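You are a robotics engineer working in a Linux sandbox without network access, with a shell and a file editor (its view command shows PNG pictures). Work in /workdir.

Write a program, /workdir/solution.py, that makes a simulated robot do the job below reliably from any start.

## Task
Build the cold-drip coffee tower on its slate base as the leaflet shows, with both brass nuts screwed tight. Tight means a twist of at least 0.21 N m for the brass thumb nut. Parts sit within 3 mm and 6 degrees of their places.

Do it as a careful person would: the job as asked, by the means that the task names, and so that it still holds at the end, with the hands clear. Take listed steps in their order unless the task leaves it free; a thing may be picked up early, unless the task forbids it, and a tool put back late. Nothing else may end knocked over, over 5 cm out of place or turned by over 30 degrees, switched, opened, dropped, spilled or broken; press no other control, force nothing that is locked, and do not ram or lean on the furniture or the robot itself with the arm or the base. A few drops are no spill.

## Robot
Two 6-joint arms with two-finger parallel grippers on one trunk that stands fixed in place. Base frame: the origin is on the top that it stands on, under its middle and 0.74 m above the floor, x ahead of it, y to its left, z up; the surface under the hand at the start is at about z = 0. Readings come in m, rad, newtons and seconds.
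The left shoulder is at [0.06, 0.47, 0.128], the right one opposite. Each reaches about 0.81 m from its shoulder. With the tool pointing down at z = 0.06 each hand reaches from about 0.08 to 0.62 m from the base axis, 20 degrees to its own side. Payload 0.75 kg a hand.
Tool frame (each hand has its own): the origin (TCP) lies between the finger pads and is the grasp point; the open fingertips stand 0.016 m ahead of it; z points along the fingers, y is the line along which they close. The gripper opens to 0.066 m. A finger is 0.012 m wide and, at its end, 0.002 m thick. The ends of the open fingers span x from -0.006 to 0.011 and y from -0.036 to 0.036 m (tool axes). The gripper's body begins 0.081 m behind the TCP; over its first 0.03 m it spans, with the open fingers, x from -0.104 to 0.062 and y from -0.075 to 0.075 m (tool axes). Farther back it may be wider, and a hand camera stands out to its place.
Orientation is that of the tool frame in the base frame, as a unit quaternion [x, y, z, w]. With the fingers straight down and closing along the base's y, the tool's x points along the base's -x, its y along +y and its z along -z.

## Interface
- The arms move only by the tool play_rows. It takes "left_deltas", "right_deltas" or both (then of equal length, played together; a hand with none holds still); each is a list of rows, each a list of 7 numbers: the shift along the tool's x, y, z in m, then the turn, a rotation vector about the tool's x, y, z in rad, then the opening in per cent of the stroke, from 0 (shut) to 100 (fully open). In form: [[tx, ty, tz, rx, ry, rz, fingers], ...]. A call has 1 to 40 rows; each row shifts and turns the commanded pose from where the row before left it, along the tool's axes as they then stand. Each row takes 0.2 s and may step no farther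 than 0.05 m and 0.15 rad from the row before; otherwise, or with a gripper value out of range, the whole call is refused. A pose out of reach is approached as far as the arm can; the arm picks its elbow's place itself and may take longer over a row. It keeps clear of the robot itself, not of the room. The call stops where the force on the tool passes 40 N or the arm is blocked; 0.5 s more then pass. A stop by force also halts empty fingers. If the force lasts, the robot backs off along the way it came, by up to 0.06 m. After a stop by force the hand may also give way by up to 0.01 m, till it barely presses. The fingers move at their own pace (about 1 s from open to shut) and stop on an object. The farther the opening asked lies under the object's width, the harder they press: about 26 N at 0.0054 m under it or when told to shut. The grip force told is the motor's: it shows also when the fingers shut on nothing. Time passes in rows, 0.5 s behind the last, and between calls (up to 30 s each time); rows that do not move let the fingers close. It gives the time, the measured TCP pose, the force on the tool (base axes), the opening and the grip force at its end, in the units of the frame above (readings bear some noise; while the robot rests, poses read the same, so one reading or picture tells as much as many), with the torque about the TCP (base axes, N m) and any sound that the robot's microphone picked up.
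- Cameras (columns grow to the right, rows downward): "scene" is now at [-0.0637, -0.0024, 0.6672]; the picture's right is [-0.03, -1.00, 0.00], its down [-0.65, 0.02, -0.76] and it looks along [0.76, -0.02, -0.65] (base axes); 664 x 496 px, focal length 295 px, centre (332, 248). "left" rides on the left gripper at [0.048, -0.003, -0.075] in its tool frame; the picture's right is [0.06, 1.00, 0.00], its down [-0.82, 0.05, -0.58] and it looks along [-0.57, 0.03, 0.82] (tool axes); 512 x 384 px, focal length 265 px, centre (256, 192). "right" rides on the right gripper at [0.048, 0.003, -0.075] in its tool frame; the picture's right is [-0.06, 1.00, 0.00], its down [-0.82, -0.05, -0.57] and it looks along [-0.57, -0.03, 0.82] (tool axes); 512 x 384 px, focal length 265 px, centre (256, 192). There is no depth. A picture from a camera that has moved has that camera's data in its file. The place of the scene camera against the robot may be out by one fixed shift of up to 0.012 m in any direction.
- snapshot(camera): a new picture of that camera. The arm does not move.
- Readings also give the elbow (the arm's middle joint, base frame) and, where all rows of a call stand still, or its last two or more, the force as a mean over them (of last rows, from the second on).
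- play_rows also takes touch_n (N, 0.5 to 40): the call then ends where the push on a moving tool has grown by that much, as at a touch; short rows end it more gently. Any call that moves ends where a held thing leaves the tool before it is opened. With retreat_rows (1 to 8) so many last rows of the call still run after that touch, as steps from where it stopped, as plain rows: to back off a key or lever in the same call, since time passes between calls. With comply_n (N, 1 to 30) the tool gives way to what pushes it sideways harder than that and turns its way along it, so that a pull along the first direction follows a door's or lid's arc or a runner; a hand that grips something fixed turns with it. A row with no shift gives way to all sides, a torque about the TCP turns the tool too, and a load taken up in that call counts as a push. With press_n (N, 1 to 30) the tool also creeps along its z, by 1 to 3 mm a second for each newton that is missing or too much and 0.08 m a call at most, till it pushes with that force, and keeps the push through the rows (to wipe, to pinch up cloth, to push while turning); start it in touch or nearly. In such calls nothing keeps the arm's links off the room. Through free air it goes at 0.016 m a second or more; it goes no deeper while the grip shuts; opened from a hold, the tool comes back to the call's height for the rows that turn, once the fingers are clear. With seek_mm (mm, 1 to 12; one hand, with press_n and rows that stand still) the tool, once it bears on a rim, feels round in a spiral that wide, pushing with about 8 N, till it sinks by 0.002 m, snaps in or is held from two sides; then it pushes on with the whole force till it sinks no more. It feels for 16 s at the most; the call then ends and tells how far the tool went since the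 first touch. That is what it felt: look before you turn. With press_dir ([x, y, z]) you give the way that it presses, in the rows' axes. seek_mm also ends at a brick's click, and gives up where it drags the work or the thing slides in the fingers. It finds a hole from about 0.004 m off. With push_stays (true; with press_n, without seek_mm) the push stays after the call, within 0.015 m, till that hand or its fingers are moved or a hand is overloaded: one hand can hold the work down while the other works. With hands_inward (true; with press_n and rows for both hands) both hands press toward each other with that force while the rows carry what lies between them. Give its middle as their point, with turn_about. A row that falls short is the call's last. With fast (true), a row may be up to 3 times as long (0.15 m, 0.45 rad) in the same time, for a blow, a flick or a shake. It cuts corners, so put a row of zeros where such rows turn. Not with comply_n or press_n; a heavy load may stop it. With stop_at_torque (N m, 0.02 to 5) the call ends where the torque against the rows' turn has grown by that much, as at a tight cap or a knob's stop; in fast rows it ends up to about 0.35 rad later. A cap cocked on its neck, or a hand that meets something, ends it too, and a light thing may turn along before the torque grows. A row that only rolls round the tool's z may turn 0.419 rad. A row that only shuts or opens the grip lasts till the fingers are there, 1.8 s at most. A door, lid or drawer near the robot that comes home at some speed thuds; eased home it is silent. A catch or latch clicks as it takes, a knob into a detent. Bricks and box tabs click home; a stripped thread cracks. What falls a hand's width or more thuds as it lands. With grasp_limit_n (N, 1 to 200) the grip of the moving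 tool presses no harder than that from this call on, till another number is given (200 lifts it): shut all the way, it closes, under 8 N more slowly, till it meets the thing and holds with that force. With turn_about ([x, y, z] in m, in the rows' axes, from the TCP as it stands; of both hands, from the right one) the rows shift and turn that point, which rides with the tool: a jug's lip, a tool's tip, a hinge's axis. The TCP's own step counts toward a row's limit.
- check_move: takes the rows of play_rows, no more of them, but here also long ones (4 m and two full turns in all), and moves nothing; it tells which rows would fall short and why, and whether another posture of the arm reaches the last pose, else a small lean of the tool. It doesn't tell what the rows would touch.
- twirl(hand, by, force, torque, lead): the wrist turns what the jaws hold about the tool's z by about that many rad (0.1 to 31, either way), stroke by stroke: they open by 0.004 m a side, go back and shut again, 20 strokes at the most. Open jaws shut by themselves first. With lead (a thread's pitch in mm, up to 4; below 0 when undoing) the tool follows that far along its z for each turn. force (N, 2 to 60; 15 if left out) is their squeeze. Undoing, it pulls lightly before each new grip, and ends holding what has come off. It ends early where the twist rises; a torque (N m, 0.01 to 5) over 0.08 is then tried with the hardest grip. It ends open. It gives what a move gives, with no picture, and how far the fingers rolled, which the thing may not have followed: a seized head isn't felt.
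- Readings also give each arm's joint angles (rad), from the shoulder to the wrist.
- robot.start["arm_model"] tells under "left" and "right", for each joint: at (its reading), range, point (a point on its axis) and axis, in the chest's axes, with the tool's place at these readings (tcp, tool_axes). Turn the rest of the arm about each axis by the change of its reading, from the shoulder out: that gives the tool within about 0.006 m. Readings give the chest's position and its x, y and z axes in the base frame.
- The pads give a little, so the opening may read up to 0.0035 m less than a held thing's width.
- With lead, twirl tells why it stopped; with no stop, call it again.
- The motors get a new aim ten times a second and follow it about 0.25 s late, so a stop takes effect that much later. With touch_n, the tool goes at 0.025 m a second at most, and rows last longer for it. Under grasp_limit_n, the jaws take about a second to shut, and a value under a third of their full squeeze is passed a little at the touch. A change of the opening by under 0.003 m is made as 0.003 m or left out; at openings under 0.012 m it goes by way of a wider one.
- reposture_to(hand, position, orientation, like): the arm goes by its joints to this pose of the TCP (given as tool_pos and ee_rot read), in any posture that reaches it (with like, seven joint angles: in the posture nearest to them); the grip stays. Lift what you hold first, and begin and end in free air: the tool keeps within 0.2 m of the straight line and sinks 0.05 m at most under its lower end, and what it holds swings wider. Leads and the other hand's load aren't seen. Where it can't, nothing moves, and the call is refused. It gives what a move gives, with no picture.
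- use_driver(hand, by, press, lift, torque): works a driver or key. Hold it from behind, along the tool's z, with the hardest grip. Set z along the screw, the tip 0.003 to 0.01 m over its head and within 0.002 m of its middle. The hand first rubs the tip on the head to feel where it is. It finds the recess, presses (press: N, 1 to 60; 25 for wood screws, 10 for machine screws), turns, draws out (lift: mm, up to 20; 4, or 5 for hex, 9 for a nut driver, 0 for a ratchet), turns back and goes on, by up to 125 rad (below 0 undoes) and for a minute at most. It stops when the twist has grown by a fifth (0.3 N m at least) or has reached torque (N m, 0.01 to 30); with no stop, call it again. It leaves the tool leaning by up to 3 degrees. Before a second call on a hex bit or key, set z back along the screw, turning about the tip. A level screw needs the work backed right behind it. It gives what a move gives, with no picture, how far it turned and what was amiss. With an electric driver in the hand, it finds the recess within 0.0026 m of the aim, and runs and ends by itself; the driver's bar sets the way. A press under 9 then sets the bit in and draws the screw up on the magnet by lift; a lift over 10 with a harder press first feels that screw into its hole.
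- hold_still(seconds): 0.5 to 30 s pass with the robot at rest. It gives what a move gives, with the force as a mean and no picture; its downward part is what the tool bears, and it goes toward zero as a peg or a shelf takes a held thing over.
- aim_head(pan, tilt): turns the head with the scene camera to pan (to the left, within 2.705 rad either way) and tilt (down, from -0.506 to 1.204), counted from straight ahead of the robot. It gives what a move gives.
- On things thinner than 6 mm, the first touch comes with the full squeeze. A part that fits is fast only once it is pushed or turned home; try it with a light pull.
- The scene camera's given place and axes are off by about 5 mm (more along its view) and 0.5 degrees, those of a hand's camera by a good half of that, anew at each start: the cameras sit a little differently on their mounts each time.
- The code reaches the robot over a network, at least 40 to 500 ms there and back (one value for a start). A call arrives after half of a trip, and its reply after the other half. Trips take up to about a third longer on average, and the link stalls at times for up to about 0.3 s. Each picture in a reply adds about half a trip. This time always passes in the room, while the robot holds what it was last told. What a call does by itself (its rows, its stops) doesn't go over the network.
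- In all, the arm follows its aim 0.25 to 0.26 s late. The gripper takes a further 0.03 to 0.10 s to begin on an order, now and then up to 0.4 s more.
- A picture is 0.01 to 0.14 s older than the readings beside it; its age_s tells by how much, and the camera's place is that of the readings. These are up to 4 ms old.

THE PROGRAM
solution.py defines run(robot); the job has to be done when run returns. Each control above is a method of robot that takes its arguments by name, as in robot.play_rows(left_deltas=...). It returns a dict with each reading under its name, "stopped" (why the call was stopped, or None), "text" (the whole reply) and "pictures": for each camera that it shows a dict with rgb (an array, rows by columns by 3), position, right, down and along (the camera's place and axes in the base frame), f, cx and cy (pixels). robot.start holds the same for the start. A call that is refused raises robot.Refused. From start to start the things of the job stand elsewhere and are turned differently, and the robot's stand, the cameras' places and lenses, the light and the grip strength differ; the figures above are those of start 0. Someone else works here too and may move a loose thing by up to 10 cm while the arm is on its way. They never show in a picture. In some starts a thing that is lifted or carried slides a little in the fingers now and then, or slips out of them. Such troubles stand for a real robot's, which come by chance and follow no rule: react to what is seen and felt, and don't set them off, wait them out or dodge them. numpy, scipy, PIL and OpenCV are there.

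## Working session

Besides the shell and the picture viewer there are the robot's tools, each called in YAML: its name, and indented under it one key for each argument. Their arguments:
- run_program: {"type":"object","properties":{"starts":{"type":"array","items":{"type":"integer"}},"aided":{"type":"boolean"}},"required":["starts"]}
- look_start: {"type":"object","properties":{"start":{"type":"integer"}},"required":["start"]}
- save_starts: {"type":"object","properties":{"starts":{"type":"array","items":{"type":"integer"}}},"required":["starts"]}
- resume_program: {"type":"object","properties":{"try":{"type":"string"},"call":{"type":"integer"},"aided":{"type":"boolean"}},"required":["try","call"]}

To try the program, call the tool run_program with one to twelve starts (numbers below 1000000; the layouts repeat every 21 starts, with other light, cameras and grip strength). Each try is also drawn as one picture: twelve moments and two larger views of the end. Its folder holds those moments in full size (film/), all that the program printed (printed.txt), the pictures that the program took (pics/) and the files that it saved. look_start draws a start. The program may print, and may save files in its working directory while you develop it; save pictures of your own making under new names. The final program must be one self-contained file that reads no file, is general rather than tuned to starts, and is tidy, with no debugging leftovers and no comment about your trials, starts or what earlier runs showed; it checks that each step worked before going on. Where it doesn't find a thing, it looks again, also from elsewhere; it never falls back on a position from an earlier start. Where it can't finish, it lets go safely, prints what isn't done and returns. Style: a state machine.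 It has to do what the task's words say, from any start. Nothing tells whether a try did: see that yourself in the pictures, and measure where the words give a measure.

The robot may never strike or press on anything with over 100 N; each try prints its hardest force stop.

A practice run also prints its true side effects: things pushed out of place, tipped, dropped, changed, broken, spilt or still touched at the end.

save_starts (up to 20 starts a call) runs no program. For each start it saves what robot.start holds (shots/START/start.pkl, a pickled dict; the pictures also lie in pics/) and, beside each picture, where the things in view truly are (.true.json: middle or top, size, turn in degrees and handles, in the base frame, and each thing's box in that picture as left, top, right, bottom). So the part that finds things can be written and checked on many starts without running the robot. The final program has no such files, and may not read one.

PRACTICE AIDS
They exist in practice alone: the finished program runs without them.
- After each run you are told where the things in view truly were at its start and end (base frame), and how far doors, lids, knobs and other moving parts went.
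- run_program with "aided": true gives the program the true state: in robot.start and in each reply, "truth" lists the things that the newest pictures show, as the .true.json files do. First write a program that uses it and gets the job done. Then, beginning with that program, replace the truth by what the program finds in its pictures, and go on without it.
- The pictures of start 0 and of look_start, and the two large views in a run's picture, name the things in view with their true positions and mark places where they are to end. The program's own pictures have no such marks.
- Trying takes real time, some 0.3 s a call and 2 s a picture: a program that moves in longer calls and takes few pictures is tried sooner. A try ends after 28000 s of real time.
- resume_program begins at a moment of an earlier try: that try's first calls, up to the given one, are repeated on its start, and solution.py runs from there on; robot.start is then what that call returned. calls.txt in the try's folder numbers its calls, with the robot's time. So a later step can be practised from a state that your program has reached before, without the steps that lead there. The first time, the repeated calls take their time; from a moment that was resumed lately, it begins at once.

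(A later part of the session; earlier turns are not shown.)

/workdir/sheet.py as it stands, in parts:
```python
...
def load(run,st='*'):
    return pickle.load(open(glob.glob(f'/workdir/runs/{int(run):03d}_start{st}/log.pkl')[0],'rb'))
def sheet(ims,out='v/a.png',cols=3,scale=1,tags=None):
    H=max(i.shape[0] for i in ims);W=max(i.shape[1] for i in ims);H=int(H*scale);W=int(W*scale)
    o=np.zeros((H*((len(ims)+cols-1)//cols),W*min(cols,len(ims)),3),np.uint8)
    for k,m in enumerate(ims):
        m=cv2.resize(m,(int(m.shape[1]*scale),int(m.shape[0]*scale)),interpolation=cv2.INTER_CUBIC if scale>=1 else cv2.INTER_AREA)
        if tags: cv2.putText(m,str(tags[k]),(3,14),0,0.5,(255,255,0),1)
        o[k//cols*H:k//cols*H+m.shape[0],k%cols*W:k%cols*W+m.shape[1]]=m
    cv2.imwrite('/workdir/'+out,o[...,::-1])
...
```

run_program:
  starts: [20,44,46,47,48,50,52,57,64,66]

```text
start 20: the program ran to its end; ended at 3442 s after 1077 calls; force stops 1, the hardest at 40 N; side effects: none; picture: runs/036_start20/film.png
truly, at the start (base frame, m): slate tower base middle [0.526, 0.097, 0.013], turned -9.0 degrees; cherry post middle [0.51, -0.304, 0.026], turned 96.0 degrees; cherry post middle [0.505, -0.254, 0.026], turned 96.0 degrees; wide tower shelf middle [0.504, -0.183, 0.021], turned -174.0 degrees; narrow tower shelf middle [0.496, -0.104, 0.021], turned -174.0 degrees; amber glass carafe middle [0.213, 0.448, 0.032], turned -66.0 degrees; china funnel middle [0.44, 0.252, 0.024], turned 101.0 degrees; glass brewing beaker middle [0.264, 0.34, 0.027], turned 4.0 degrees; steel coffee sieve middle [0.422, 0.349, 0.029], turned 101.0 degrees; drip spreader middle [0.524, 0.268, 0.022], turned 101.0 degrees; brass dripper middle [0.403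, 0.445, 0.031], turned 101.0 degrees; blue water globe middle [0.304, 0.467, 0.042], turned -168.0 degrees; cherry globe stopper middle [0.487, 0.461, 0.022], turned 101.0 degrees; brass thumb nut middle [0.5, 0.52, 0.009], turned -151.0 degrees; brass thumb nut middle [0.5, 0.394, 0.017], turned 101.0 degrees; coffee tower leaflet middle [0.151, 0.051, 0.133], turned 100.0 degrees
truly, at the end (base frame, m): slate tower base middle [0.408, 0.033, 0.013], turned 13.0 degrees; cherry post middle [0.345, 0.018, 0.119], turned 11.0 degrees; wide tower shelf middle [0.408, 0.034, 0.132], turned -167.0 degrees; narrow tower shelf middle [0.409, 0.033, 0.211], turned -166.0 degrees; amber glass carafe middle [0.408, 0.034, 0.052], turned 3.0 degrees; china funnel middle [0.407, 0.034, 0.083], turned -24.0 degrees; glass brewing beaker middle [0.408, 0.034, 0.128], turned 126.0 degrees; steel coffee sieve middle [0.408, 0.034, 0.141], turned 128.0 degrees; drip spreader middle [0.407, 0.034, 0.166], turned 97.0 degrees; brass dripper middle [0.409, 0.033, 0.21], turned 112.0 degrees; blue water globe middle [0.409, 0.033, 0.254], turned -159.0 degrees; cherry globe stopper middle [0.408, 0.033, 0.294], turned 94.0 degrees; brass thumb nut middle [0.345, 0.018, 0.226], turned -170.0 degrees; brass thumb nut middle [0.471, 0.048, 0.226], turned 79.0 degrees; small red t-shirt middle [0.578, -0.638, 0.039], its own corners (two of the hem, then the upper outer ends) [[0.622, -0.624, 0.007], [0.581, -0.625, 0.005], [0.519, -0.576, 0.005], [0.617, -0.734, 0.005]], the middle of its top edge [0.528, -0.662, 0.011], 20% lying open; wash tray middle [0.576, -0.645, 0.016], turned 101.0 degrees
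HAUL: the left arm fell short: stopped in row 8 (left hand): the force on the tool passed its limit at 40 N (the readings are from after the stop); the commanded pose is now the measured one
PUT: the post has slipped out of the hand
The post is in place.
TAKE: the post is not where it was
The post is in place.
TAKE: the left arm fell short: out of reach
The carafe is in place.
The funnel is in place.
The wide shelf is in place.
The beaker is in place.
The sieve is in place.
The spreader is in place.
The narrow shelf is in place.
The nut is in place.
The nut is in place.
The dripper is in place.
TAKE: the globe has slipped out of the hand
The globe is in place.
The stopper is in place.
The tower is built.

start 44: the program ran to its end; ended at 3614 s after 1152 calls; force stops 1, the hardest at 40 N; side effects: none; picture: runs/036_start44/film.png
truly, at the start (base frame, m): slate tower base middle [0.443, -0.109, 0.013], turned 95.0 degrees; cherry post middle [0.402, -0.525, 0.026], turned 88.0 degrees; cherry post middle [0.403, -0.475, 0.026], turned 88.0 degrees; wide tower shelf middle [0.412, -0.405, 0.021], turned 178.0 degrees; narrow tower shelf middle [0.414, -0.325, 0.021], turned 178.0 degrees; amber glass carafe middle [0.361, 0.094, 0.036], turned -23.0 degrees; china funnel middle [0.513, 0.07, 0.024], turned 80.0 degrees; glass brewing beaker middle [0.32, 0.293, 0.023], turned -40.0 degrees; steel coffee sieve middle [0.53, 0.167, 0.029], turned 80.0 degrees; drip spreader middle [0.597, 0.055, 0.022], turned 80.0 degrees; brass dripper middle [0.555, 0.226, 0.03], turned -111.0 degrees; blue water globe middle [0.49, 0.289, 0.042], turned -101.0 degrees; cherry globe stopper middle [0.631, 0.248, 0.022], turned 80.0 degrees;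 brass thumb nut middle [0.576, 0.323, 0.014], turned 162.0 degrees; brass thumb nut middle [0.63, 0.192, 0.017], turned -107.0 degrees; coffee tower leaflet middle [0.157, -0.136, 0.133], turned 75.0 degrees
truly, at the end (base frame, m): slate tower base middle [0.417, -0.097, 0.013], turned 18.0 degrees; cherry post middle [0.479, -0.077, 0.119], turned 17.0 degrees; cherry post middle [0.356, -0.117, 0.119], turned 15.0 degrees; wide tower shelf middle [0.417, -0.096, 0.132], turned 18.0 degrees; narrow tower shelf middle [0.417, -0.097, 0.211], turned -161.0 degrees; amber glass carafe middle [0.418, -0.097, 0.052], turned 36.0 degrees; china funnel middle [0.418, -0.097, 0.083], turned 162.0 degrees; glass brewing beaker middle [0.417, -0.096, 0.128], turned 14.0 degrees; steel coffee sieve middle [0.417, -0.096, 0.141], turned 113.0 degrees; drip spreader middle [0.416, -0.096, 0.166], turned 52.0 degrees; brass dripper middle [0.418, -0.097, 0.21], turned 164.0 degrees; blue water globe middle [0.418, -0.097, 0.254], turned -82.0 degrees; cherry globe stopper middle [0.418, -0.097, 0.295], turned 85.0 degrees; brass thumb nut middle [0.479, -0.077, 0.226], turned 56.0 degrees; brass thumb nut middle [0.356, -0.117, 0.226], turned -132.0 degrees; small red t-shirt middle [0.326, -0.811, 0.039], its own corners (two of the hem, then the upper outer ends) [[0.372, -0.814, 0.007], [0.333, -0.8, 0.005], [0.293, -0.732, 0.005], [0.328, -0.915, 0.005]], the middle of its top edge [0.271, -0.816, 0.011], 20% lying open
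HAUL: the right arm fell short: stopped in row 6 (right hand): the force on the tool passed its limit at 40 N (the readings are from after the stop); the commanded pose is now the measured one
The post is in place.
The post is in place.
The carafe is in place.
The funnel is in place.
The wide shelf is in place.
The beaker is in place.
The sieve is in place.
The spreader is in place.
The narrow shelf is in place.
The nut is in place.
The nut is in place.
TAKE: the dripper has slipped out of the hand
The dripper is in place.
The globe is in place.
The stopper is in place.
The tower is built.

start 46: the program ran to its end; ended at 3169 s after 1106 calls; force stops 0; side effects: none; picture: runs/036_start46/film.png
truly, at the start (base frame, m): slate tower base middle [0.55, -0.033, 0.013], turned -114.0 degrees; cherry post middle [0.464, -0.417, 0.026], turned 86.0 degrees; cherry post middle [0.468, -0.367, 0.026], turned 86.0 degrees; wide tower shelf middle [0.48, -0.297, 0.021], turned 176.0 degrees; narrow tower shelf middle [0.486, -0.218, 0.021], turned 176.0 degrees; amber glass carafe middle [0.429, 0.153, 0.04], turned 88.0 degrees; china funnel middle [0.519, 0.151, 0.024], turned 88.0 degrees; glass brewing beaker middle [0.432, 0.251, 0.032], turned 88.0 degrees; steel coffee sieve middle [0.594, 0.425, 0.02], turned 78.0 degrees; drip spreader middle [0.604, 0.148, 0.022], turned 88.0 degrees; brass dripper middle [0.468, 0.319, 0.025], turned -68.0 degrees; blue water globe middle [0.405, 0.339, 0.042], turned 126.0 degrees; cherry globe stopper middle [0.61, 0.344, 0.022], turned 88.0 degrees; brass thumb nut middle [0.606, 0.216, 0.017], turned 88.0 degrees; brass thumb nut middle [0.608, 0.276, 0.017], turned 88.0 degrees; coffee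 tower leaflet middle [0.2, 0.006, 0.133], turned 90.0 degrees
truly, at the end (base frame, m): slate tower base middle [0.45, -0.006, 0.013], turned -161.0 degrees; cherry post middle [0.51, 0.015, 0.119], turned -71.0 degrees; cherry post middle [0.389, -0.027, 0.119], turned 17.0 degrees; wide tower shelf middle [0.449, -0.005, 0.132], turned -161.0 degrees; narrow tower shelf middle [0.45, -0.006, 0.212], turned -160.0 degrees; amber glass carafe middle [0.45, -0.007, 0.052], turned 137.0 degrees; china funnel middle [0.45, -0.007, 0.083], turned 122.0 degrees; glass brewing beaker middle [0.449, -0.005, 0.128], turned 165.0 degrees; steel coffee sieve middle [0.449, -0.004, 0.141], turned 69.0 degrees; drip spreader middle [0.449, -0.004, 0.166], turned 72.0 degrees; brass dripper middle [0.45, -0.006, 0.211], turned 88.0 degrees; blue water globe middle [0.45, -0.005, 0.255], turned 160.0 degrees; cherry globe stopper middle [0.45, -0.006, 0.295], turned 75.0 degrees; brass thumb nut middle [0.389, -0.027, 0.226], turned 26.0 degrees; brass thumb nut middle [0.51, 0.015, 0.226], turned 110.0 degrees; small red t-shirt middle [0.46, -0.749, 0.039], its own corners (two of the hem, then the upper outer ends) [[0.506, -0.744, 0.007], [0.466, -0.736, 0.005], [0.416, -0.675, 0.005], [0.477, -0.851, 0.005]], the middle of its top edge [0.406, -0.761, 0.011], 20% lying open
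The post is in place.
The post is in place.
The carafe is in place.
The funnel is in place.
The wide shelf is in place.
The beaker is in place.
The sieve is in place.
The spreader is in place.
The narrow shelf is in place.
The nut is in place.
The nut is in place.
The dripper is in place.
The globe is in place.
The stopper is in place.
The tower is built.

start 47: the program ran to its end; ended at 2481 s after 916 calls; force stops 0; side effects: none; picture: runs/036_start47/film.png
truly, at the start (base frame, m): slate tower base middle [0.5, 0.047, 0.013], turned -164.0 degrees; cherry post middle [0.442, -0.348, 0.026], turned 79.0 degrees; cherry post middle [0.451, -0.298, 0.026], turned 79.0 degrees; wide tower shelf middle [0.471, -0.231, 0.021], turned 169.0 degrees; narrow tower shelf middle [0.486, -0.152, 0.021], turned 169.0 degrees; amber glass carafe middle [0.326, 0.199, 0.032], turned -154.0 degrees; china funnel middle [0.493, 0.22, 0.024], turned 89.0 degrees; glass brewing beaker middle [0.323, 0.293, 0.026], turned -91.0 degrees; steel coffee sieve middle [0.495, 0.318, 0.029], turned 89.0 degrees; drip spreader middle [0.578, 0.218, 0.022], turned 89.0 degrees; brass dripper middle [0.497, 0.416, 0.031], turned 89.0 degrees; blue water globe middle [0.389, 0.484, 0.027], turned 47.0 degrees; cherry globe stopper middle [0.582, 0.414, 0.022], turned 89.0 degrees; brass thumb nut middle [0.632, 0.282, 0.01], turned -173.0 degrees; brass thumb nut middle [0.58, 0.346, 0.017], turned 89.0 degrees; coffee tower leaflet middle [0.174, 0.056, 0.133], turned 89.0 degrees
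truly, at the end (base frame, m): slate tower base middle [0.482, 0.046, 0.013], turned -163.0 degrees; cherry post middle [0.544, 0.066, 0.119], turned -74.0 degrees; cherry post middle [0.42, 0.027, 0.119], turned 15.0 degrees; wide tower shelf middle [0.482, 0.046, 0.132], turned -163.0 degrees; narrow tower shelf middle [0.483, 0.046, 0.211], turned -162.0 degrees; amber glass carafe middle [0.483, 0.046, 0.052], turned -90.0 degrees; china funnel middle [0.482, 0.046, 0.083], turned -2.0 degrees; glass brewing beaker middle [0.482, 0.046, 0.128], turned 3.0 degrees; steel coffee sieve middle [0.481, 0.047, 0.141], turned 87.0 degrees; drip spreader middle [0.481, 0.048, 0.166], turned 77.0 degrees; brass dripper middle [0.482, 0.046, 0.21], turned 92.0 degrees; blue water globe middle [0.482, 0.046, 0.254], turned -79.0 degrees; cherry globe stopper middle [0.483, 0.046, 0.294], turned 73.0 degrees; brass thumb nut middle [0.42, 0.027, 0.226], turned 139.0 degrees; brass thumb nut middle [0.544, 0.066, 0.226], turned 115.0 degrees; small red t-shirt middle [0.443, -0.68, 0.039], its own corners (two of the hem, then the upper outer ends) [[0.489, -0.675, 0.007], [0.448, -0.668, 0.005], [0.399, -0.607, 0.005], [0.461, -0.782, 0.005]], the middle of its top edge [0.389, -0.693, 0.011], 20% lying open
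The post is in place.
The post is in place.
The carafe is in place.
The funnel is in place.
The wide shelf is in place.
The beaker is in place.
The sieve is in place.
The spreader is in place.
The narrow shelf is in place.
PUT: the nut has shifted in the hand
The nut is in place.
The nut is in place.
The dripper is in place.
The globe is in place.
The stopper is in place.
The tower is built.

start 48: the program ran to its end; ended at 2690 s after 934 calls; force stops 0; side effects: none; picture: runs/036_start48/film.png
truly, at the start (base frame, m): slate tower base middle [0.503, 0.037, 0.013], turned 106.0 degrees; cherry post middle [0.535, -0.369, 0.026], turned 82.0 degrees; cherry post middle [0.542, -0.32, 0.026], turned 82.0 degrees; wide tower shelf middle [0.558, -0.251, 0.021], turned 172.0 degrees; narrow tower shelf middle [0.568, -0.172, 0.021], turned 172.0 degrees; amber glass carafe middle [0.368, 0.176, 0.04], turned 68.0 degrees; china funnel middle [0.635, 0.023, 0.015], turned 39.0 degrees; glass brewing beaker middle [0.36, 0.308, 0.032], turned 102.0 degrees; steel coffee sieve middle [0.448, 0.327, 0.029], turned 102.0 degrees; drip spreader middle [0.551, 0.249, 0.022], turned 102.0 degrees; brass dripper middle [0.446, 0.453, 0.03], turned -131.0 degrees; blue water globe middle [0.343, 0.444, 0.042], turned -26.0 degrees; cherry globe stopper middle [0.51, 0.44, 0.022], turned 102.0 degrees; brass thumb nut middle [0.537, 0.315, 0.017], turned 102.0 degrees; brass thumb nut middle [0.331, 0.365, 0.017], turned -119.0 degrees; coffee tower leaflet middle [0.198, -0.054, 0.133], turned 103.0 degrees
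truly, at the end (base frame, m): slate tower base middle [0.459, 0.023, 0.013], turned 82.0 degrees; cherry post middle [0.451, -0.04, 0.119], turned -10.0 degrees; cherry post middle [0.468, 0.087, 0.119], turned -9.0 degrees; wide tower shelf middle [0.459, 0.024, 0.132], turned -98.0 degrees; narrow tower shelf middle [0.46, 0.023, 0.212], turned -98.0 degrees; amber glass carafe middle [0.459, 0.023, 0.052], turned -7.0 degrees; china funnel middle [0.458, 0.024, 0.083], turned 93.0 degrees; glass brewing beaker middle [0.459, 0.024, 0.128], turned 32.0 degrees; steel coffee sieve middle [0.459, 0.023, 0.141], turned 34.0 degrees; drip spreader middle [0.459, 0.022, 0.166], turned 56.0 degrees; brass dripper middle [0.459, 0.023, 0.211], turned -104.0 degrees; blue water globe middle [0.459, 0.023, 0.255], turned 8.0 degrees; cherry globe stopper middle [0.459, 0.024, 0.295], turned 76.0 degrees; brass thumb nut middle [0.468, 0.087, 0.226], turned 123.0 degrees; brass thumb nut middle [0.451, -0.04, 0.226], turned -32.0 degrees; small red t-shirt middle [0.627, -0.656, 0.039], its own corners (two of the hem, then the upper outer ends) [[0.671, -0.641, 0.007], [0.629, -0.643, 0.005], [0.567, -0.595, 0.005], [0.668, -0.752, 0.005]], the middle of its top edge [0.578, -0.681, 0.011], 20% lying open
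TAKE: the post has slipped out of the hand
The post is in place.
The post is in place.
The carafe is in place.
The funnel is in place.
The wide shelf is in place.
The beaker is in place.
The sieve is in place.
The spreader is in place.
The narrow shelf is in place.
The nut is in place.
The nut is in place.
The dripper is in place.
The globe is in place.
The stopper is in place.
The tower is built.

start 50: the program ran to its end; ended at 2686 s after 909 calls; force stops 0; side effects: none; picture: runs/036_start50/film.png
truly, at the start (base frame, m): slate tower base middle [0.56, -0.016, 0.013], turned 25.0 degrees; cherry post middle [0.495, -0.386, 0.026], turned 102.0 degrees; cherry post middle [0.485, -0.337, 0.026], turned 102.0 degrees; wide tower shelf middle [0.477, -0.267, 0.021], turned -168.0 degrees; narrow tower shelf middle [0.46, -0.189, 0.021], turned -168.0 degrees; amber glass carafe middle [0.339, 0.21, 0.04], turned 32.0 degrees; china funnel middle [0.476, 0.183, 0.024], turned 97.0 degrees; glass brewing beaker middle [0.282, 0.37, 0.023], turned 170.0 degrees; steel coffee sieve middle [0.465, 0.28, 0.029], turned 97.0 degrees; drip spreader middle [0.61, 0.183, 0.018], turned -167.0 degrees; brass dripper middle [0.453, 0.377, 0.031], turned 97.0 degrees; blue water globe middle [0.389, 0.431, 0.028], turned 165.0 degrees; cherry globe stopper middle [0.538, 0.387, 0.022], turned 97.0 degrees; brass thumb nut middle [0.553, 0.26, 0.017], turned 97.0 degrees; brass thumb nut middle [0.546, 0.32, 0.017], turned 97.0 degrees; coffee tower leaflet middle [0.171, 0.006, 0.133], turned 93.0 degrees
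truly, at the end (base frame, m): slate tower base middle [0.433, 0.015, 0.013], turned 78.0 degrees; cherry post middle [0.419, -0.048, 0.119], turned -13.0 degrees; cherry post middle [0.446, 0.078, 0.119], turned -11.0 degrees; wide tower shelf middle [0.433, 0.015, 0.132], turned -102.0 degrees; narrow tower shelf middle [0.432, 0.015, 0.212], turned -102.0 degrees; amber glass carafe middle [0.433, 0.015, 0.052], turned -48.0 degrees; china funnel middle [0.433, 0.015, 0.083], turned 86.0 degrees; glass brewing beaker middle [0.432, 0.015, 0.128], turned 40.0 degrees; steel coffee sieve middle [0.432, 0.015, 0.141], turned 32.0 degrees; drip spreader middle [0.432, 0.015, 0.166], turned 177.0 degrees; brass dripper middle [0.432, 0.016, 0.211], turned 99.0 degrees; blue water globe middle [0.432, 0.016, 0.255], turned 79.0 degrees; cherry globe stopper middle [0.432, 0.016, 0.294], turned 96.0 degrees; brass thumb nut middle [0.419, -0.048, 0.226], turned 119.0 degrees; brass thumb nut middle [0.446, 0.078, 0.226], turned 103.0 degrees; small red t-shirt middle [0.55, -0.715, 0.039], its own corners (two of the hem, then the upper outer ends) [[0.595, -0.704, 0.007], [0.553, -0.703, 0.005], [0.496, -0.649, 0.005], [0.582, -0.814, 0.005]], the middle of its top edge [0.498, -0.736, 0.011], 20% lying open
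The post is in place.
The post is in place.
The carafe is in place.
The funnel is in place.
The wide shelf is in place.
TAKE: the beaker is not where it was
The beaker is in place.
The sieve is in place.
The spreader is in place.
The narrow shelf is in place.
The nut is in place.
The nut is in place.
The dripper is in place.
The globe is in place.
The stopper is in place.
The tower is built.

start 52: the program ran to its end; ended at 2213 s after 409 calls; force stops 0; side effects: none; picture: runs/036_start52/film.png
truly, at the start (base frame, m): slate tower base middle [0.496, 0.002, 0.013], turned 76.0 degrees; cherry post middle [0.563, -0.433, 0.026], turned 103.0 degrees; cherry post middle [0.552, -0.385, 0.026], turned 103.0 degrees; wide tower shelf middle [0.543, -0.315, 0.021], turned -167.0 degrees; narrow tower shelf middle [0.526, -0.237, 0.021], turned -167.0 degrees; amber glass carafe middle [0.349, 0.262, 0.036], turned 108.0 degrees; china funnel middle [0.646, 0.077, 0.015], turned 135.0 degrees; glass brewing beaker middle [0.268, 0.37, 0.023], turned 27.0 degrees; steel coffee sieve middle [0.506, 0.277, 0.029], turned 95.0 degrees; drip spreader middle [0.6, 0.187, 0.022], turned 95.0 degrees; brass dripper middle [0.525, 0.352, 0.03], turned 1.0 degrees; blue water globe middle [0.459, 0.34, 0.042], turned 1.0 degrees; cherry globe stopper middle [0.582, 0.382, 0.022], turned 95.0 degrees; brass thumb nut middle [0.579, 0.457, 0.009], turned -110.0 degrees; brass thumb nut middle [0.588, 0.314, 0.017], turned 95.0 degrees; small red t-shirt middle [0.567, -0.721, 0.039], its own corners (two of the hem, then the upper outer ends) [[0.613, -0.711, 0.007], [0.571, -0.708, 0.005], [0.515, -0.653, 0.005], [0.597, -0.82, 0.005]], the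 middle of its top edge [0.516, -0.74, 0.011], 20% lying open
truly, at the end (base frame, m): slate tower base middle [0.459, -0.021, 0.013], turned 63.0 degrees; cherry post middle [0.488, 0.037, 0.119], turned -27.0 degrees; cherry post middle [0.378, -0.076, 0.122], turned -27.0 degrees; wide tower shelf middle [0.543, -0.315, 0.021], turned -167.0 degrees; narrow tower shelf middle [0.526, -0.237, 0.021], turned -167.0 degrees; amber glass carafe middle [0.349, 0.262, 0.036], turned 108.0 degrees; china funnel middle [0.646, 0.077, 0.015], turned 135.0 degrees; glass brewing beaker middle [0.268, 0.37, 0.023], turned 27.0 degrees; steel coffee sieve middle [0.506, 0.277, 0.029], turned 95.0 degrees; drip spreader middle [0.6, 0.187, 0.022], turned 95.0 degrees; brass dripper middle [0.525, 0.352, 0.03], turned 1.0 degrees; blue water globe middle [0.459, 0.34, 0.042], turned 1.0 degrees; cherry globe stopper middle [0.582, 0.382, 0.022], turned 95.0 degrees; brass thumb nut middle [0.579, 0.457, 0.009], turned -110.0 degrees; brass thumb nut middle [0.588, 0.314, 0.017], turned 95.0 degrees; small red t-shirt middle [0.567, -0.72, 0.039], its own corners (two of the hem, then the upper outer ends) [[0.613, -0.711, 0.007], [0.571, -0.708, 0.005], [0.515, -0.653, 0.005], [0.597, -0.82, 0.005]], the middle of its top edge [0.516, -0.74, 0.011], 20% lying open
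The post is in place.
Not done: the post is not in place; the carafe is not in place; the funnel is not in place; the wide shelf is not in place; the beaker is not in place; the sieve is not in place; the spreader is not in place; the narrow shelf is not in place; the nut is not in place; the nut is not in place; the dripper is not in place; the globe is not in place; the stopper is not in place

start 57: the program ran to its end; ended at 2572 s after 766 calls; force stops 0; side effects: none; picture: runs/036_start57/film.png
truly, at the start (base frame, m): slate tower base middle [0.456, 0.063, 0.013], turned -175.0 degrees; cherry post middle [0.604, -0.335, 0.026], turned 105.0 degrees; cherry post middle [0.591, -0.287, 0.026], turned 105.0 degrees; wide tower shelf middle [0.58, -0.217, 0.021], turned -165.0 degrees; narrow tower shelf middle [0.56, -0.14, 0.021], turned -165.0 degrees; amber glass carafe middle [0.303, 0.155, 0.034], turned 73.0 degrees; china funnel middle [0.4, 0.207, 0.023], turned -88.0 degrees; glass brewing beaker middle [0.257, 0.275, 0.023], turned 13.0 degrees; steel coffee sieve middle [0.436, 0.318, 0.029], turned 103.0 degrees; drip spreader middle [0.54, 0.241, 0.022], turned 103.0 degrees; brass dripper middle [0.413, 0.413, 0.031], turned 103.0 degrees; blue water globe middle [0.305, 0.449, 0.028], turned -167.0 degrees; cherry globe stopper middle [0.496, 0.432, 0.022], turned 103.0 degrees; brass thumb nut middle [0.516, 0.507, 0.009], turned 152.0 degrees; brass thumb nut middle [0.512, 0.366, 0.017], turned 103.0 degrees; coffee tower leaflet middle [0.182, -0.02, 0.133], turned 101.0 degrees
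truly, at the end (base frame, m): slate tower base middle [0.416, 0.046, 0.013], turned -171.0 degrees; cherry post middle [0.48, 0.057, 0.119], turned 9.0 degrees; cherry post middle [0.351, 0.036, 0.119], turned 9.0 degrees; wide tower shelf middle [0.415, 0.047, 0.132], turned -171.0 degrees; narrow tower shelf middle [0.56, -0.14, 0.021], turned -165.0 degrees; amber glass carafe middle [0.416, 0.047, 0.052], turned 111.0 degrees; china funnel middle [0.415, 0.048, 0.083], turned -93.0 degrees; glass brewing beaker middle [0.414, 0.048, 0.128], turned 128.0 degrees; steel coffee sieve middle [0.414, 0.048, 0.141], turned 104.0 degrees; drip spreader middle [0.54, 0.241, 0.022], turned 103.0 degrees; brass dripper middle [0.413, 0.413, 0.031], turned 103.0 degrees; blue water globe middle [0.305, 0.449, 0.028], turned -167.0 degrees; cherry globe stopper middle [0.496, 0.432, 0.022], turned 103.0 degrees; brass thumb nut middle [0.516, 0.507, 0.009], turned 152.0 degrees; brass thumb nut middle [0.512, 0.366, 0.017], turned 103.0 degrees; small red t-shirt middle [0.631, -0.662, 0.039], its own corners (two of the hem, then the upper outer ends) [[0.674, -0.646, 0.007], [0.633, -0.649, 0.005], [0.57, -0.602, 0.005], [0.673, -0.757, 0.005]], the middle of its top edge [0.582, -0.688, 0.011], 20% lying open
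HAUL: the base is not where it was
The post is in place.
The post is in place.
TAKE: the jaws missed the carafe
TAKE: the jaws missed the carafe
TAKE: the jaws missed the carafe
TAKE: the jaws missed the carafe
TAKE: the carafe is not where it was
The carafe is in place.
TAKE: the funnel is not where it was
PUT: the funnel has shifted in the hand
The funnel is in place.
The wide shelf is in place.
TAKE: the beaker is not where it was
PUT: the beaker has shifted in the hand
The beaker is in place.
TAKE: the jaws missed the sieve
TAKE: the jaws missed the sieve
TAKE: the jaws missed the sieve
TAKE: the jaws missed the sieve
TAKE: the jaws missed the sieve
TAKE: the sieve is not where it was
TAKE: the jaws missed the sieve
Not done: the sieve is not in place; the spreader is not in place; the narrow shelf is not in place; the nut is not in place; the nut is not in place; the dripper is not in place; the globe is not in place; the stopper is not in place

start 64: the program ran to its end; ended at 3214 s after 1022 calls; force stops 0; side effects: none; picture: runs/036_start64/film.png
truly, at the start (base frame, m): slate tower base middle [0.509, -0.001, 0.013], turned -63.0 degrees; cherry post middle [0.541, -0.436, 0.026], turned 104.0 degrees; cherry post middle [0.529, -0.387, 0.026], turned 104.0 degrees; wide tower shelf middle [0.519, -0.317, 0.021], turned -166.0 degrees; narrow tower shelf middle [0.499, -0.24, 0.021], turned -166.0 degrees; amber glass carafe middle [0.413, 0.163, 0.04], turned -106.0 degrees; china funnel middle [0.66, -0.005, 0.015], turned 147.0 degrees; glass brewing beaker middle [0.437, 0.266, 0.032], turned 92.0 degrees; steel coffee sieve middle [0.527, 0.269, 0.029], turned 92.0 degrees; drip spreader middle [0.616, 0.174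, 0.022], turned 92.0 degrees; brass dripper middle [0.524, 0.367, 0.031], turned 92.0 degrees; blue water globe middle [0.432, 0.39, 0.042], turned -73.0 degrees; cherry globe stopper middle [0.609, 0.37, 0.022], turned 92.0 degrees; brass thumb nut middle [0.613, 0.242, 0.017], turned 92.0 degrees; brass thumb nut middle [0.6, 0.292, 0.017], turned 55.0 degrees; coffee tower leaflet middle [0.217, -0.026, 0.133], turned 92.0 degrees
truly, at the end (base frame, m): slate tower base middle [0.461, -0.066, 0.013], turned 3.0 degrees; cherry post middle [0.396, -0.069, 0.119], turned 0.0 degrees; wide tower shelf middle [0.461, -0.066, 0.132], turned -177.0 degrees; narrow tower shelf middle [0.461, -0.065, 0.211], turned -177.0 degrees; amber glass carafe middle [0.461, -0.066, 0.055], turned -124.0 degrees; china funnel middle [0.462, -0.061, 0.085], turned 94.0 degrees; glass brewing beaker middle [0.461, -0.066, 0.128], turned -38.0 degrees; steel coffee sieve middle [0.462, -0.066, 0.141], turned 112.0 degrees; drip spreader middle [0.461, -0.065, 0.166], turned 97.0 degrees; brass dripper middle [0.461, -0.065, 0.21], turned 106.0 degrees; blue water globe middle [0.461, -0.065, 0.254], turned -176.0 degrees; cherry globe stopper middle [0.46, -0.065, 0.295], turned 109.0 degrees; brass thumb nut middle [0.396, -0.068, 0.226], turned 96.0 degrees; brass thumb nut middle [0.526, -0.062, 0.226], turned 34.0 degrees; small red t-shirt middle [0.529, -0.73, 0.039], its own corners (two of the hem, then the upper outer ends) [[0.574, -0.723, 0.007], [0.533, -0.718, 0.005], [0.48, -0.659, 0.005], [0.552, -0.831, 0.005]], the middle of its top edge [0.476, -0.746, 0.011], 20% lying open; wash tray middle [0.525, -0.737, 0.016], turned 92.0 degrees
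The post is in place.
The post is in place.
The carafe is in place.
TAKE: a straight move leaves the arm's reach
The funnel is in place.
The wide shelf is in place.
The beaker is in place.
The sieve is in place.
The spreader is in place.
The narrow shelf is in place.
The nut is in place.
The nut is in place.
The dripper is in place.
The globe is in place.
The stopper is in place.
The tower is built.

start 66: the program ran to its end; ended at 3202 s after 1078 calls; force stops 0; side effects: none; picture: runs/036_start66/film.png
truly, at the start (base frame, m): slate tower base middle [0.587, 0.032, 0.013], turned -21.0 degrees; cherry post middle [0.611, -0.379, 0.026], turned 115.0 degrees; cherry post middle [0.59, -0.334, 0.026], turned 115.0 degrees; wide tower shelf middle [0.566, -0.268, 0.021], turned -155.0 degrees; narrow tower shelf middle [0.532, -0.196, 0.021], turned -155.0 degrees; amber glass carafe middle [0.428, 0.181, 0.04], turned 99.0 degrees; china funnel middle [0.517, 0.195, 0.024], turned 99.0 degrees; glass brewing beaker middle [0.412, 0.277, 0.032], turned 99.0 degrees; steel coffee sieve middle [0.374, 0.442, 0.02], turned -164.0 degrees; drip spreader middle [0.601, 0.209, 0.022], turned 99.0 degrees; brass dripper middle [0.485, 0.389, 0.031], turned 99.0 degrees; blue water globe middle [0.453, 0.329, 0.035], turned -131.0 degrees; cherry globe stopper middle [0.568, 0.403, 0.022], turned 99.0 degrees; brass thumb nut middle [0.589, 0.276, 0.017], turned 99.0 degrees; brass thumb nut middle [0.586, 0.326, 0.017], turned -44.0 degrees; coffee tower leaflet middle [0.242, -0.061, 0.133], turned 99.0 degrees
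truly, at the end (base frame, m): slate tower base middle [0.453, -0.047, 0.013], turned 12.0 degrees; cherry post middle [0.389, -0.06, 0.119], turned 9.0 degrees; wide tower shelf middle [0.452, -0.047, 0.132], turned -168.0 degrees; narrow tower shelf middle [0.452, -0.047, 0.211], turned -168.0 degrees; amber glass carafe middle [0.452, -0.046, 0.052], turned 154.0 degrees; china funnel middle [0.452, -0.046, 0.083], turned -25.0 degrees; glass brewing beaker middle [0.452, -0.047, 0.128], turned -51.0 degrees; steel coffee sieve middle [0.452, -0.046, 0.141], turned -137.0 degrees; drip spreader middle [0.451, -0.046, 0.166], turned 95.0 degrees; brass dripper middle [0.452, -0.047, 0.21], turned 110.0 degrees; blue water globe middle [0.452, -0.047, 0.254], turned -179.0 degrees; cherry globe stopper middle [0.452, -0.047, 0.295], turned 81.0 degrees; brass thumb nut middle [0.389, -0.06, 0.226], turned 108.0 degrees; brass thumb nut middle [0.516, -0.034, 0.226], turned -17.0 degrees; small red t-shirt middle [0.633, -0.698, 0.039], its own corners (two of the hem, then the upper outer ends) [[0.678, -0.685, 0.007], [0.636, -0.685, 0.005], [0.576, -0.634, 0.005], [0.67, -0.795, 0.005]], the middle of its top edge [0.583, -0.721, 0.011], 20% lying open
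The post is in place.
The post is in place.
The carafe is in place.
The funnel is in place.
The wide shelf is in place.
TAKE: the beaker has slipped out of the hand
The beaker is in place.
The sieve is in place.
The spreader is in place.
The narrow shelf is in place.
The nut is in place.
The nut is in place.
The dripper is in place.
The globe is in place.
The stopper is in place.
Not done: the jaws slipped on a nut before it bore 0.21 N m
```

```bash
cd /workdir && cp solution.py /tmp/solution_036.py; ls runs/036_start52; head -c 1500 runs/036_start52/calls.txt; echo; tail -n 3 runs/036_start52/calls.txt | cut -c1-400; ls runs/036_start52/pics | wc -l; cat runs/036_start52/pics/$(ls runs/036_start52/pics | grep json | tail -1)
```

```text
calls.txt
film
film.png
pics
printed.txt
solution.py
1 1.2 s aim_head
2 1.4 s snapshot
3 5.7 s play_rows
4 8.6 s play_rows
5 8.7 s snapshot
6 22.1 s play_rows
7 22.3 s snapshot
8 28.2 s play_rows
9 28.4 s snapshot
10 36.3 s play_rows
11 36.5 s snapshot
12 43.4 s play_rows
13 43.5 s snapshot
14 46.7 s play_rows
15 46.8 s snapshot
16 51.4 s play_rows
17 51.5 s snapshot
18 57.6 s play_rows
19 65.3 s play_rows
20 65.5 s snapshot
21 71.7 s play_rows
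22 71.8 s snapshot
23 76.8 s play_rows
24 76.9 s snapshot
25 83.4 s play_rows
26 83.5 s snapshot
27 121.1 s play_rows
28 128.6 s play_rows
29 128.8 s snapshot
30 134.6 s play_rows
31 134.7 s snapshot
32 141.4 s play_rows
33 141.6 s snapshot
34 148.0 s play_rows
35 148.2 s snapshot
36 152.9 s play_rows
37 153.0 s snapshot
38 159.7 s play_rows
39 159.9 s snapshot
40 194.8 s play_rows
41 195.0 s snapshot
42 197.9 s play_rows
43 198.0 s snapshot
44 200.2 s play_rows
45 202.7 s play_rows
46 204.6 s play_rows
47 207.1 s play_rows
48 209.5 s play_rows
49 210.6 s play_rows
50 211.7 s play_rows
51 213.6 s play_rows
52 215.4 s play_rows
53 217.5 s play_rows
54 219.6 s play_rows
55 221.4 s play_rows
56 223.9 s play_rows
57 226.0 s play_rows
58 228.3 s play_rows
59 230.2 s play_rows
60 232.4 s play_rows
61 233.7 s play_rows
62 237.4 s play_rows
63 246.1 s play_rows
64 248.8 s play_rows
65 248.9 s snapshot
66 257.8 s play_rows
67 257.9 s snapshot
68 265.3 s play_rows
69 273.0 s play_rows
70 273.1 s snapshot
71 284.3 s play_rows
72 290.6 s play_rows
73 290.7 s snapshot
74 293.4 s play_rows
75 293.6 s 
407 2199.7 s snapshot
408 2211.1 s play_rows
409 2212.8 s play_rows
318
{"position": [0.5511, 0.0878, 0.1666], "right": [-0.3904, 0.6188, -0.6816], "down": [0.4752, 0.7695, 0.4265], "along": [0.7885, -0.1574, -0.5945], "f": 264.7, "cx": 256.0, "cy": 192.0, "age_s": 0.078}
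```

View /workdir/runs/036_start52/film.png

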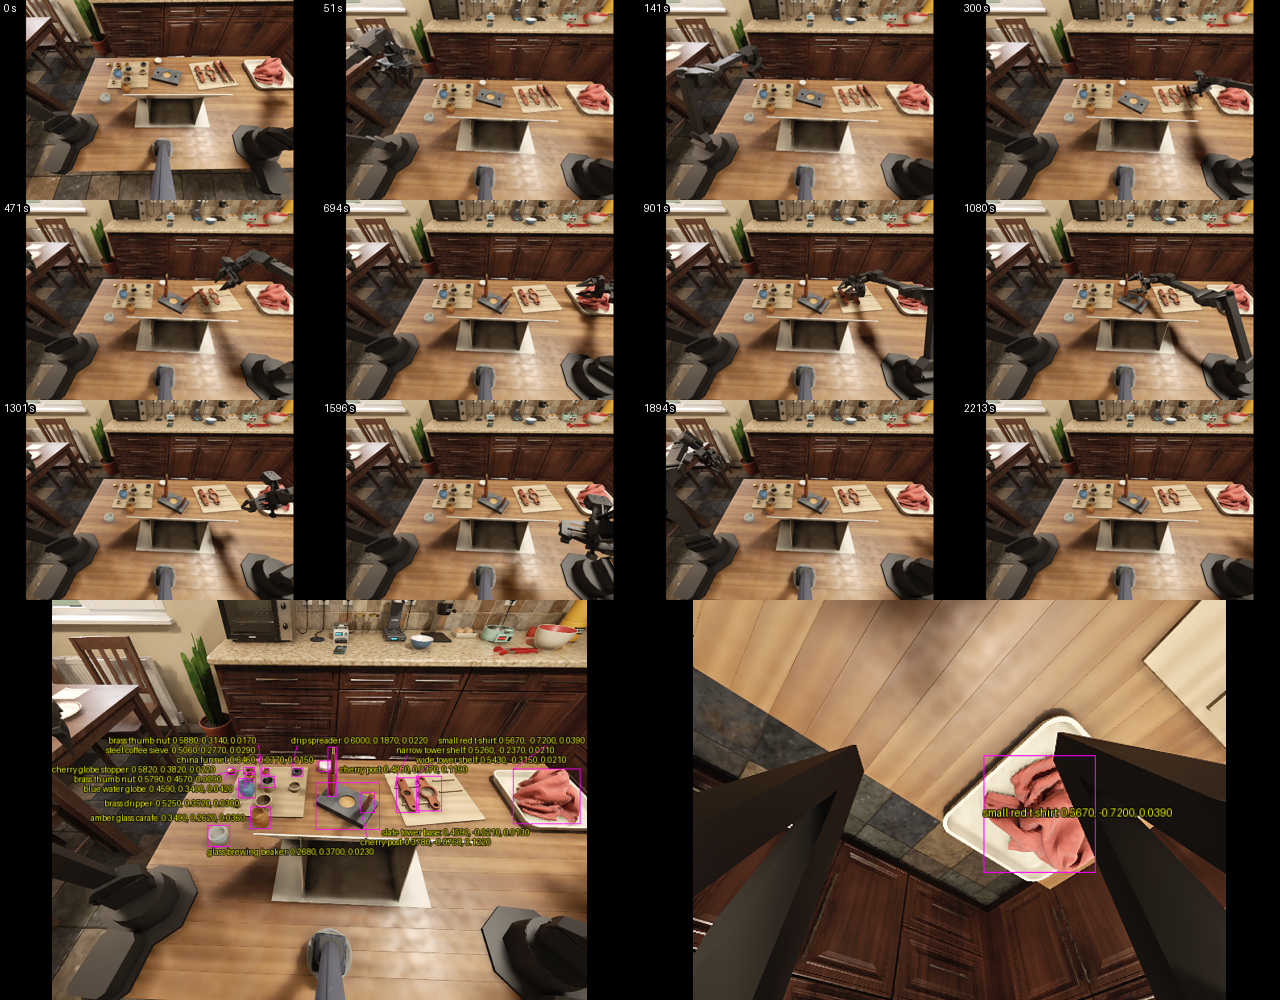

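```bash
cd /workdir && cat sheet.py; grep snapshot runs/036_start52/calls.txt | sed -n '20,45p' | tr '\n' ';'; ls runs/036_start52/pics | grep png | sed -n '22,48p' | tr '\n' ' '
```

```text
import sys,pickle,glob,numpy as np,cv2
def load(run,st='*'):
    return pickle.load(open(glob.glob(f'/workdir/runs/{int(run):03d}_start{st}/log.pkl')[0],'rb'))
def sheet(ims,out='v/a.png',cols=3,scale=1,tags=None):
    H=max(i.shape[0] for i in ims);W=max(i.shape[1] for i in ims);H=int(H*scale);W=int(W*scale)
    o=np.zeros((H*((len(ims)+cols-1)//cols),W*min(cols,len(ims)),3),np.uint8)
    for k,m in enumerate(ims):
        m=cv2.resize(m,(int(m.shape[1]*scale),int(m.shape[0]*scale)),interpolation=cv2.INTER_CUBIC if scale>=1 else cv2.INTER_AREA)
        if tags: cv2.putText(m,str(tags[k]),(3,14),0,0.5,(255,255,0),1)
        o[k//cols*H:k//cols*H+m.shape[0],k%cols*W:k%cols*W+m.shape[1]]=m
    cv2.imwrite('/workdir/'+out,o[...,::-1])
if __name__=='__main__':
    L=load(sys.argv[1]); idx=eval(sys.argv[2]); cols=int(sys.argv[3]) if len(sys.argv)>3 else 3; sc=float(sys.argv[4]) if len(sys.argv)>4 else 1
    idx=[i for i in idx if i<len(L)]
    up=lambda e:np.ascontiguousarray(e['pic']['rgb'][::-1,::-1] if e['pic']['down'][2]>0 else e['pic']['rgb'])
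    sheet([up(L[i]) for i in idx],sys.argv[5] if len(sys.argv)>5 else 'v/a.png',cols,sc,[f"{i} {L[i]['tag']}" for i in idx])
43 198.0 s snapshot;65 248.9 s snapshot;67 257.9 s snapshot;70 273.1 s snapshot;73 290.7 s snapshot;75 293.6 s snapshot;81 303.2 s snapshot;83 309.6 s snapshot;85 313.7 s snapshot;101 350.4 s snapshot;103 356.9 s snapshot;105 359.8 s snapshot;110 368.3 s snapshot;112 374.7 s snapshot;114 378.7 s snapshot;129 418.4 s snapshot;131 423.6 s snapshot;134 440.3 s snapshot;136 446.9 s snapshot;138 452.5 s snapshot;142 471.2 s snapshot;145 488.5 s snapshot;146 488.9 s snapshot;148 510.3 s snapshot;150 518.4 s snapshot;154 534.8 s snapshot;057_left.png 059_left.png 085_scene.png 087_right.png 091_left.png 095_right.png 097_right.png 104_right.png 106_right.png 108_right.png 126_right.png 129_right.png 131_right.png 136_right.png 138_right.png 141_right.png 157_right.png 160_right.png 163_left.png 166_left.png 168_left.png 173_right.png 176_left.png 177_scene.png 179_left.png 182_left.png 186_right.png 
```

```bash
cd /workdir && cat > pics.py <<'EOF'
# contact sheet of a run's own pictures: python3 pics.py RUN START "[file numbers]" cols scale
import sys,glob,json,cv2,numpy as np
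from sheet import sheet
run,s=int(sys.argv[1]),int(sys.argv[2]); fs=[f for n in eval(sys.argv[3]) for f in glob.glob('/workdir/runs/%03d_start%d/pics/%03d_*.png'%(run,s,n))]
def im(f):
    m=cv2.imread(f)[...,::-1]; j=json.load(open(f[:-3]+'json')); m=(255*(m/255.)**.75).astype(np.uint8)
    return np.ascontiguousarray(m[::-1,::-1] if j['down'][2]>0 else m)
sheet([im(f) for f in fs],'v/a.png',int(sys.argv[4]),float(sys.argv[5]),[f.split('/')[-1][:-4] for f in fs])
EOF
python3 pics.py 36 52 "range(128,174)" 4 0.7
```

```text
(no output)
```

View /workdir/v/a.png

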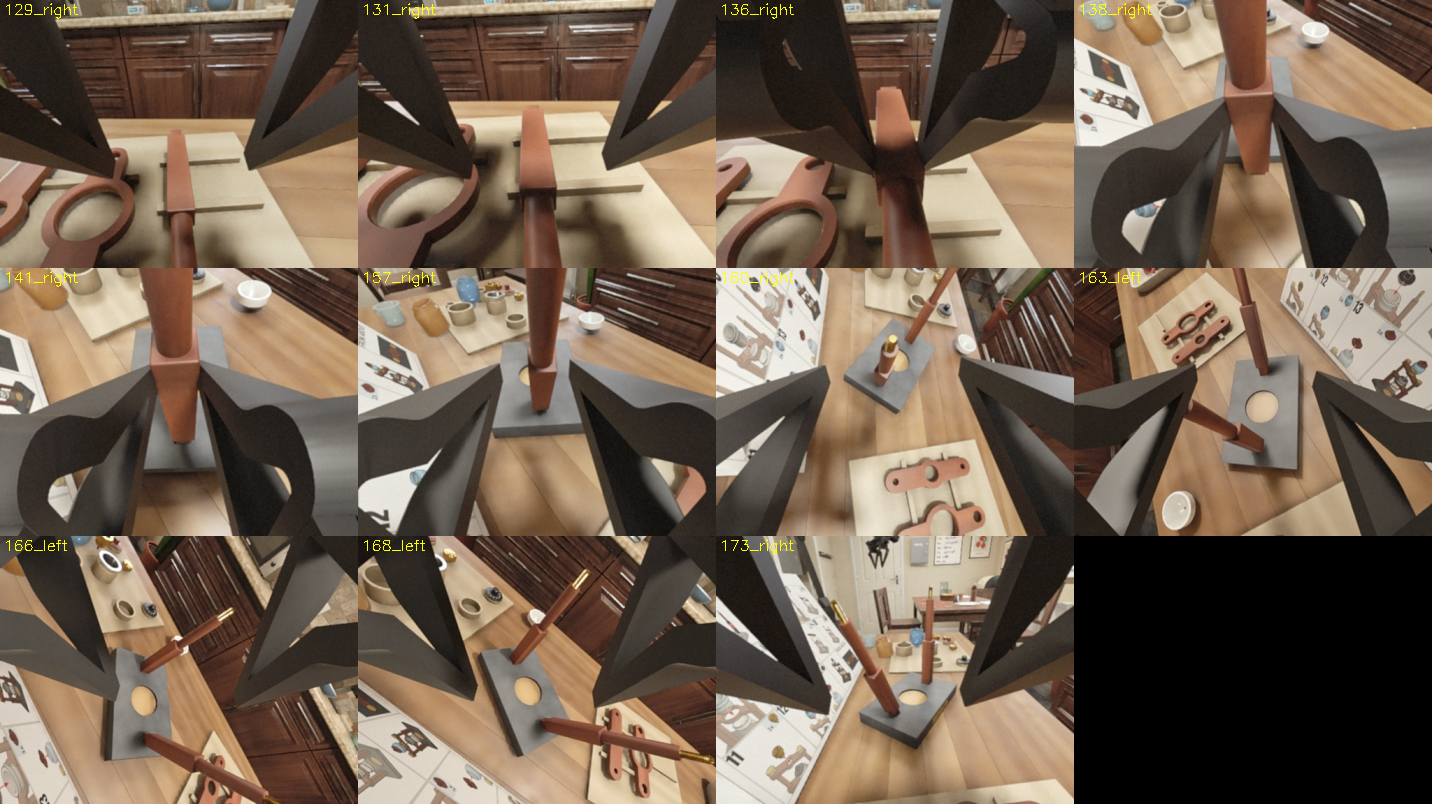

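View /workdir/runs/036_start57/film.png

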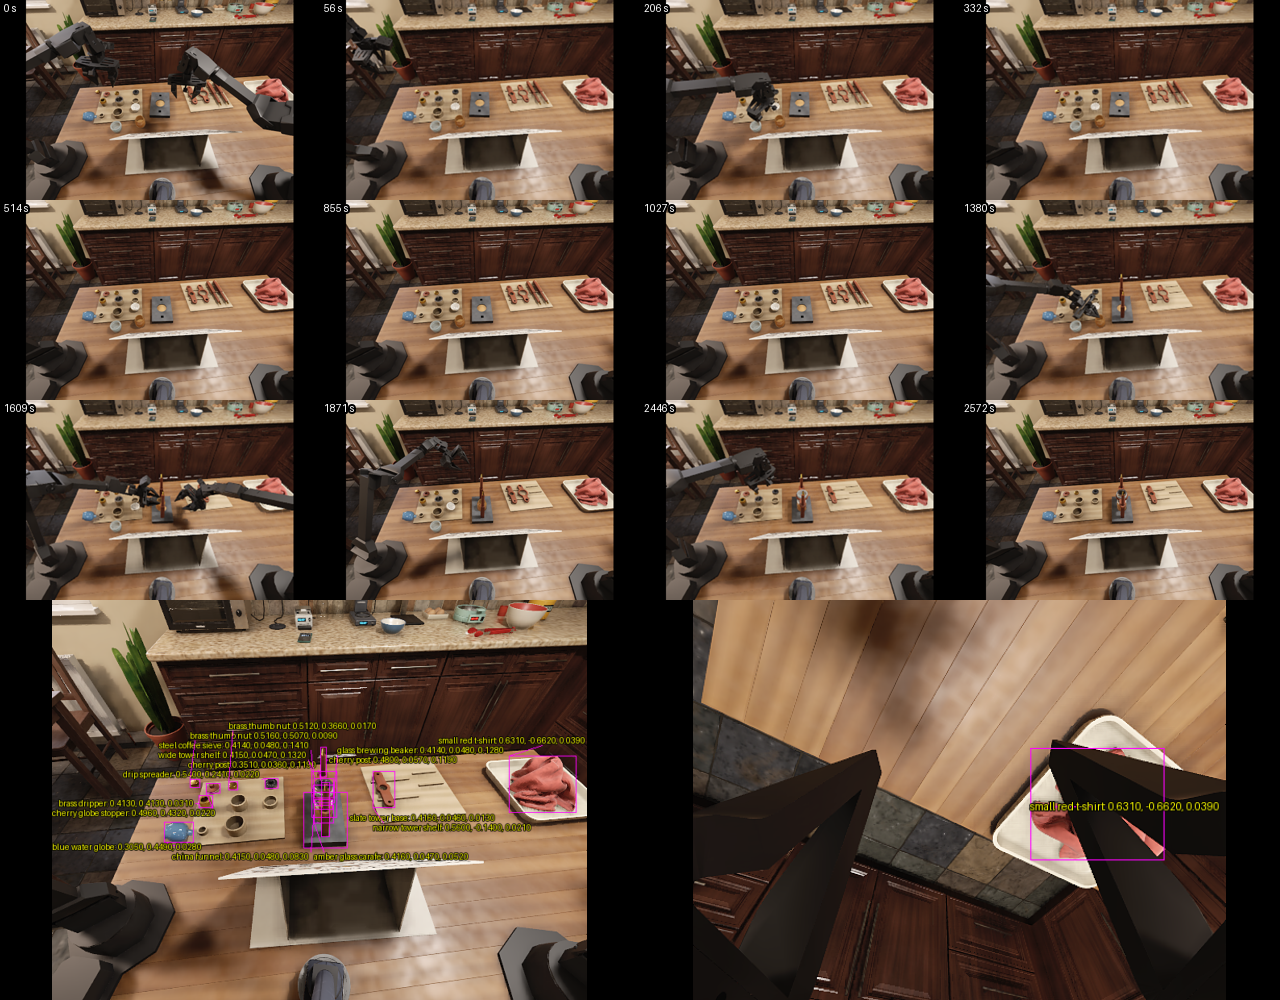

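```bash
cd /workdir && ls runs/036_start57/pics | grep png | sed 's/.png//; s/_left/l/; s/_right/r/; s/_scene/S/' | tr '\n' ' '; echo; ls runs/036_start64/pics | grep png | sed 's/.png//; s/_left/l/; s/_right/r/; s/_scene/S/' | tr '\n' ' '
```

```text
000l 000r 000S 002S 008S 011l 014l 017l 020l 022l 025l 030r 033r 036r 039r 043l 046l 048l 051l 054l 057l 060l 062l 065l 067l 074r 075S 081l 088S 090l 094r 099l 101l 123S 125l 129r 133l 135l 156S 158l 161r 165l 167l 180S 182l 185r 189l 191l 206S 208l 211r 215l 217l 230S 232l 235r 239l 241l 256S 258l 261r 265l 267l 281S 283l 286r 290l 292l 304S 306l 309r 312l 315l 330S 332l 335r 337r 339r 348r 350r 353r 367r 369r 371r 379r 382r 384r 398r 402l 405l 417l 419l 428l 430l 440l 442l 451l 455l 457l 460l 461S 463l 465l 467l 469l 473r 474S 478l 480l 485l 487l 489l 501l 502r 513l 517l 522l 524l 526l 527S 530r 532r 535l 537l 539l 540S 543r 545r 548l 550l 552l 557r 560l 561S 563l 565l 567l 569l 572r 574r 577r 578S 581l 583l 585l 587l 593l 595l 600l 602l 614l 619r 621r 627r 629r 631r 655r 660l 665l 667l 669l 670S 672l 674l 680l 682l 688l 690l 704l 706l 708l 717l 719l 730l 732l 740l 742l 751l 753l 765l 770l 773l 775l 776S 779l 781l 790l 792l 799l 801l 803l 817l 
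000l 000r 000S 002S 007S 010l 013l 016l 019l 021l 024l 029r 032r 035r 038r 042l 045l 050r 053r 056r 058r 084S 086r 090l 093l 095l 1002l 1005l 1012l 1014l 1016l 1031l 1034l 1036l 1042l 1044l 1046l 1055l 1058l 1060l 1066l 1069l 1071l 1083l 120S 122r 126l 128l 131l 144S 146r 150l 152l 154l 173S 175r 178l 181l 183l 203S 205r 208l 212r 214r 220r 222r 224r 238r 240r 243r 253r 255r 257r 273r 277l 279l 284l 286l 288l 299l 301l 303l 311l 313l 319l 321l 323l 336l 340r 342r 349r 351r 353r 376r 381l 384l 390l 392l 394l 409l 411l 413l 419l 421l 423l 438l 440l 442l 448l 450l 452l 466l 471r 473r 479r 481r 483r 500r 505l 507l 513l 516l 518l 528l 530l 532l 534l 535S 537l 539l 544l 546l 548l 558l 562r 565r 571r 596r 621r 648r 668r 693r 716r 744r 772r 787r 792l 794l 799l 801l 803l 811l 816r 818r 829r 854r 873r 895r 918r 948r 977r 998r 
```

```bash
cd /workdir && python3 pics.py 36 57 "[402,405,417,419,428,430,478,480,672,674,680,682,688,690,704,706,708,717,719,730]" 5 0.6
```

```text
(no output)
```

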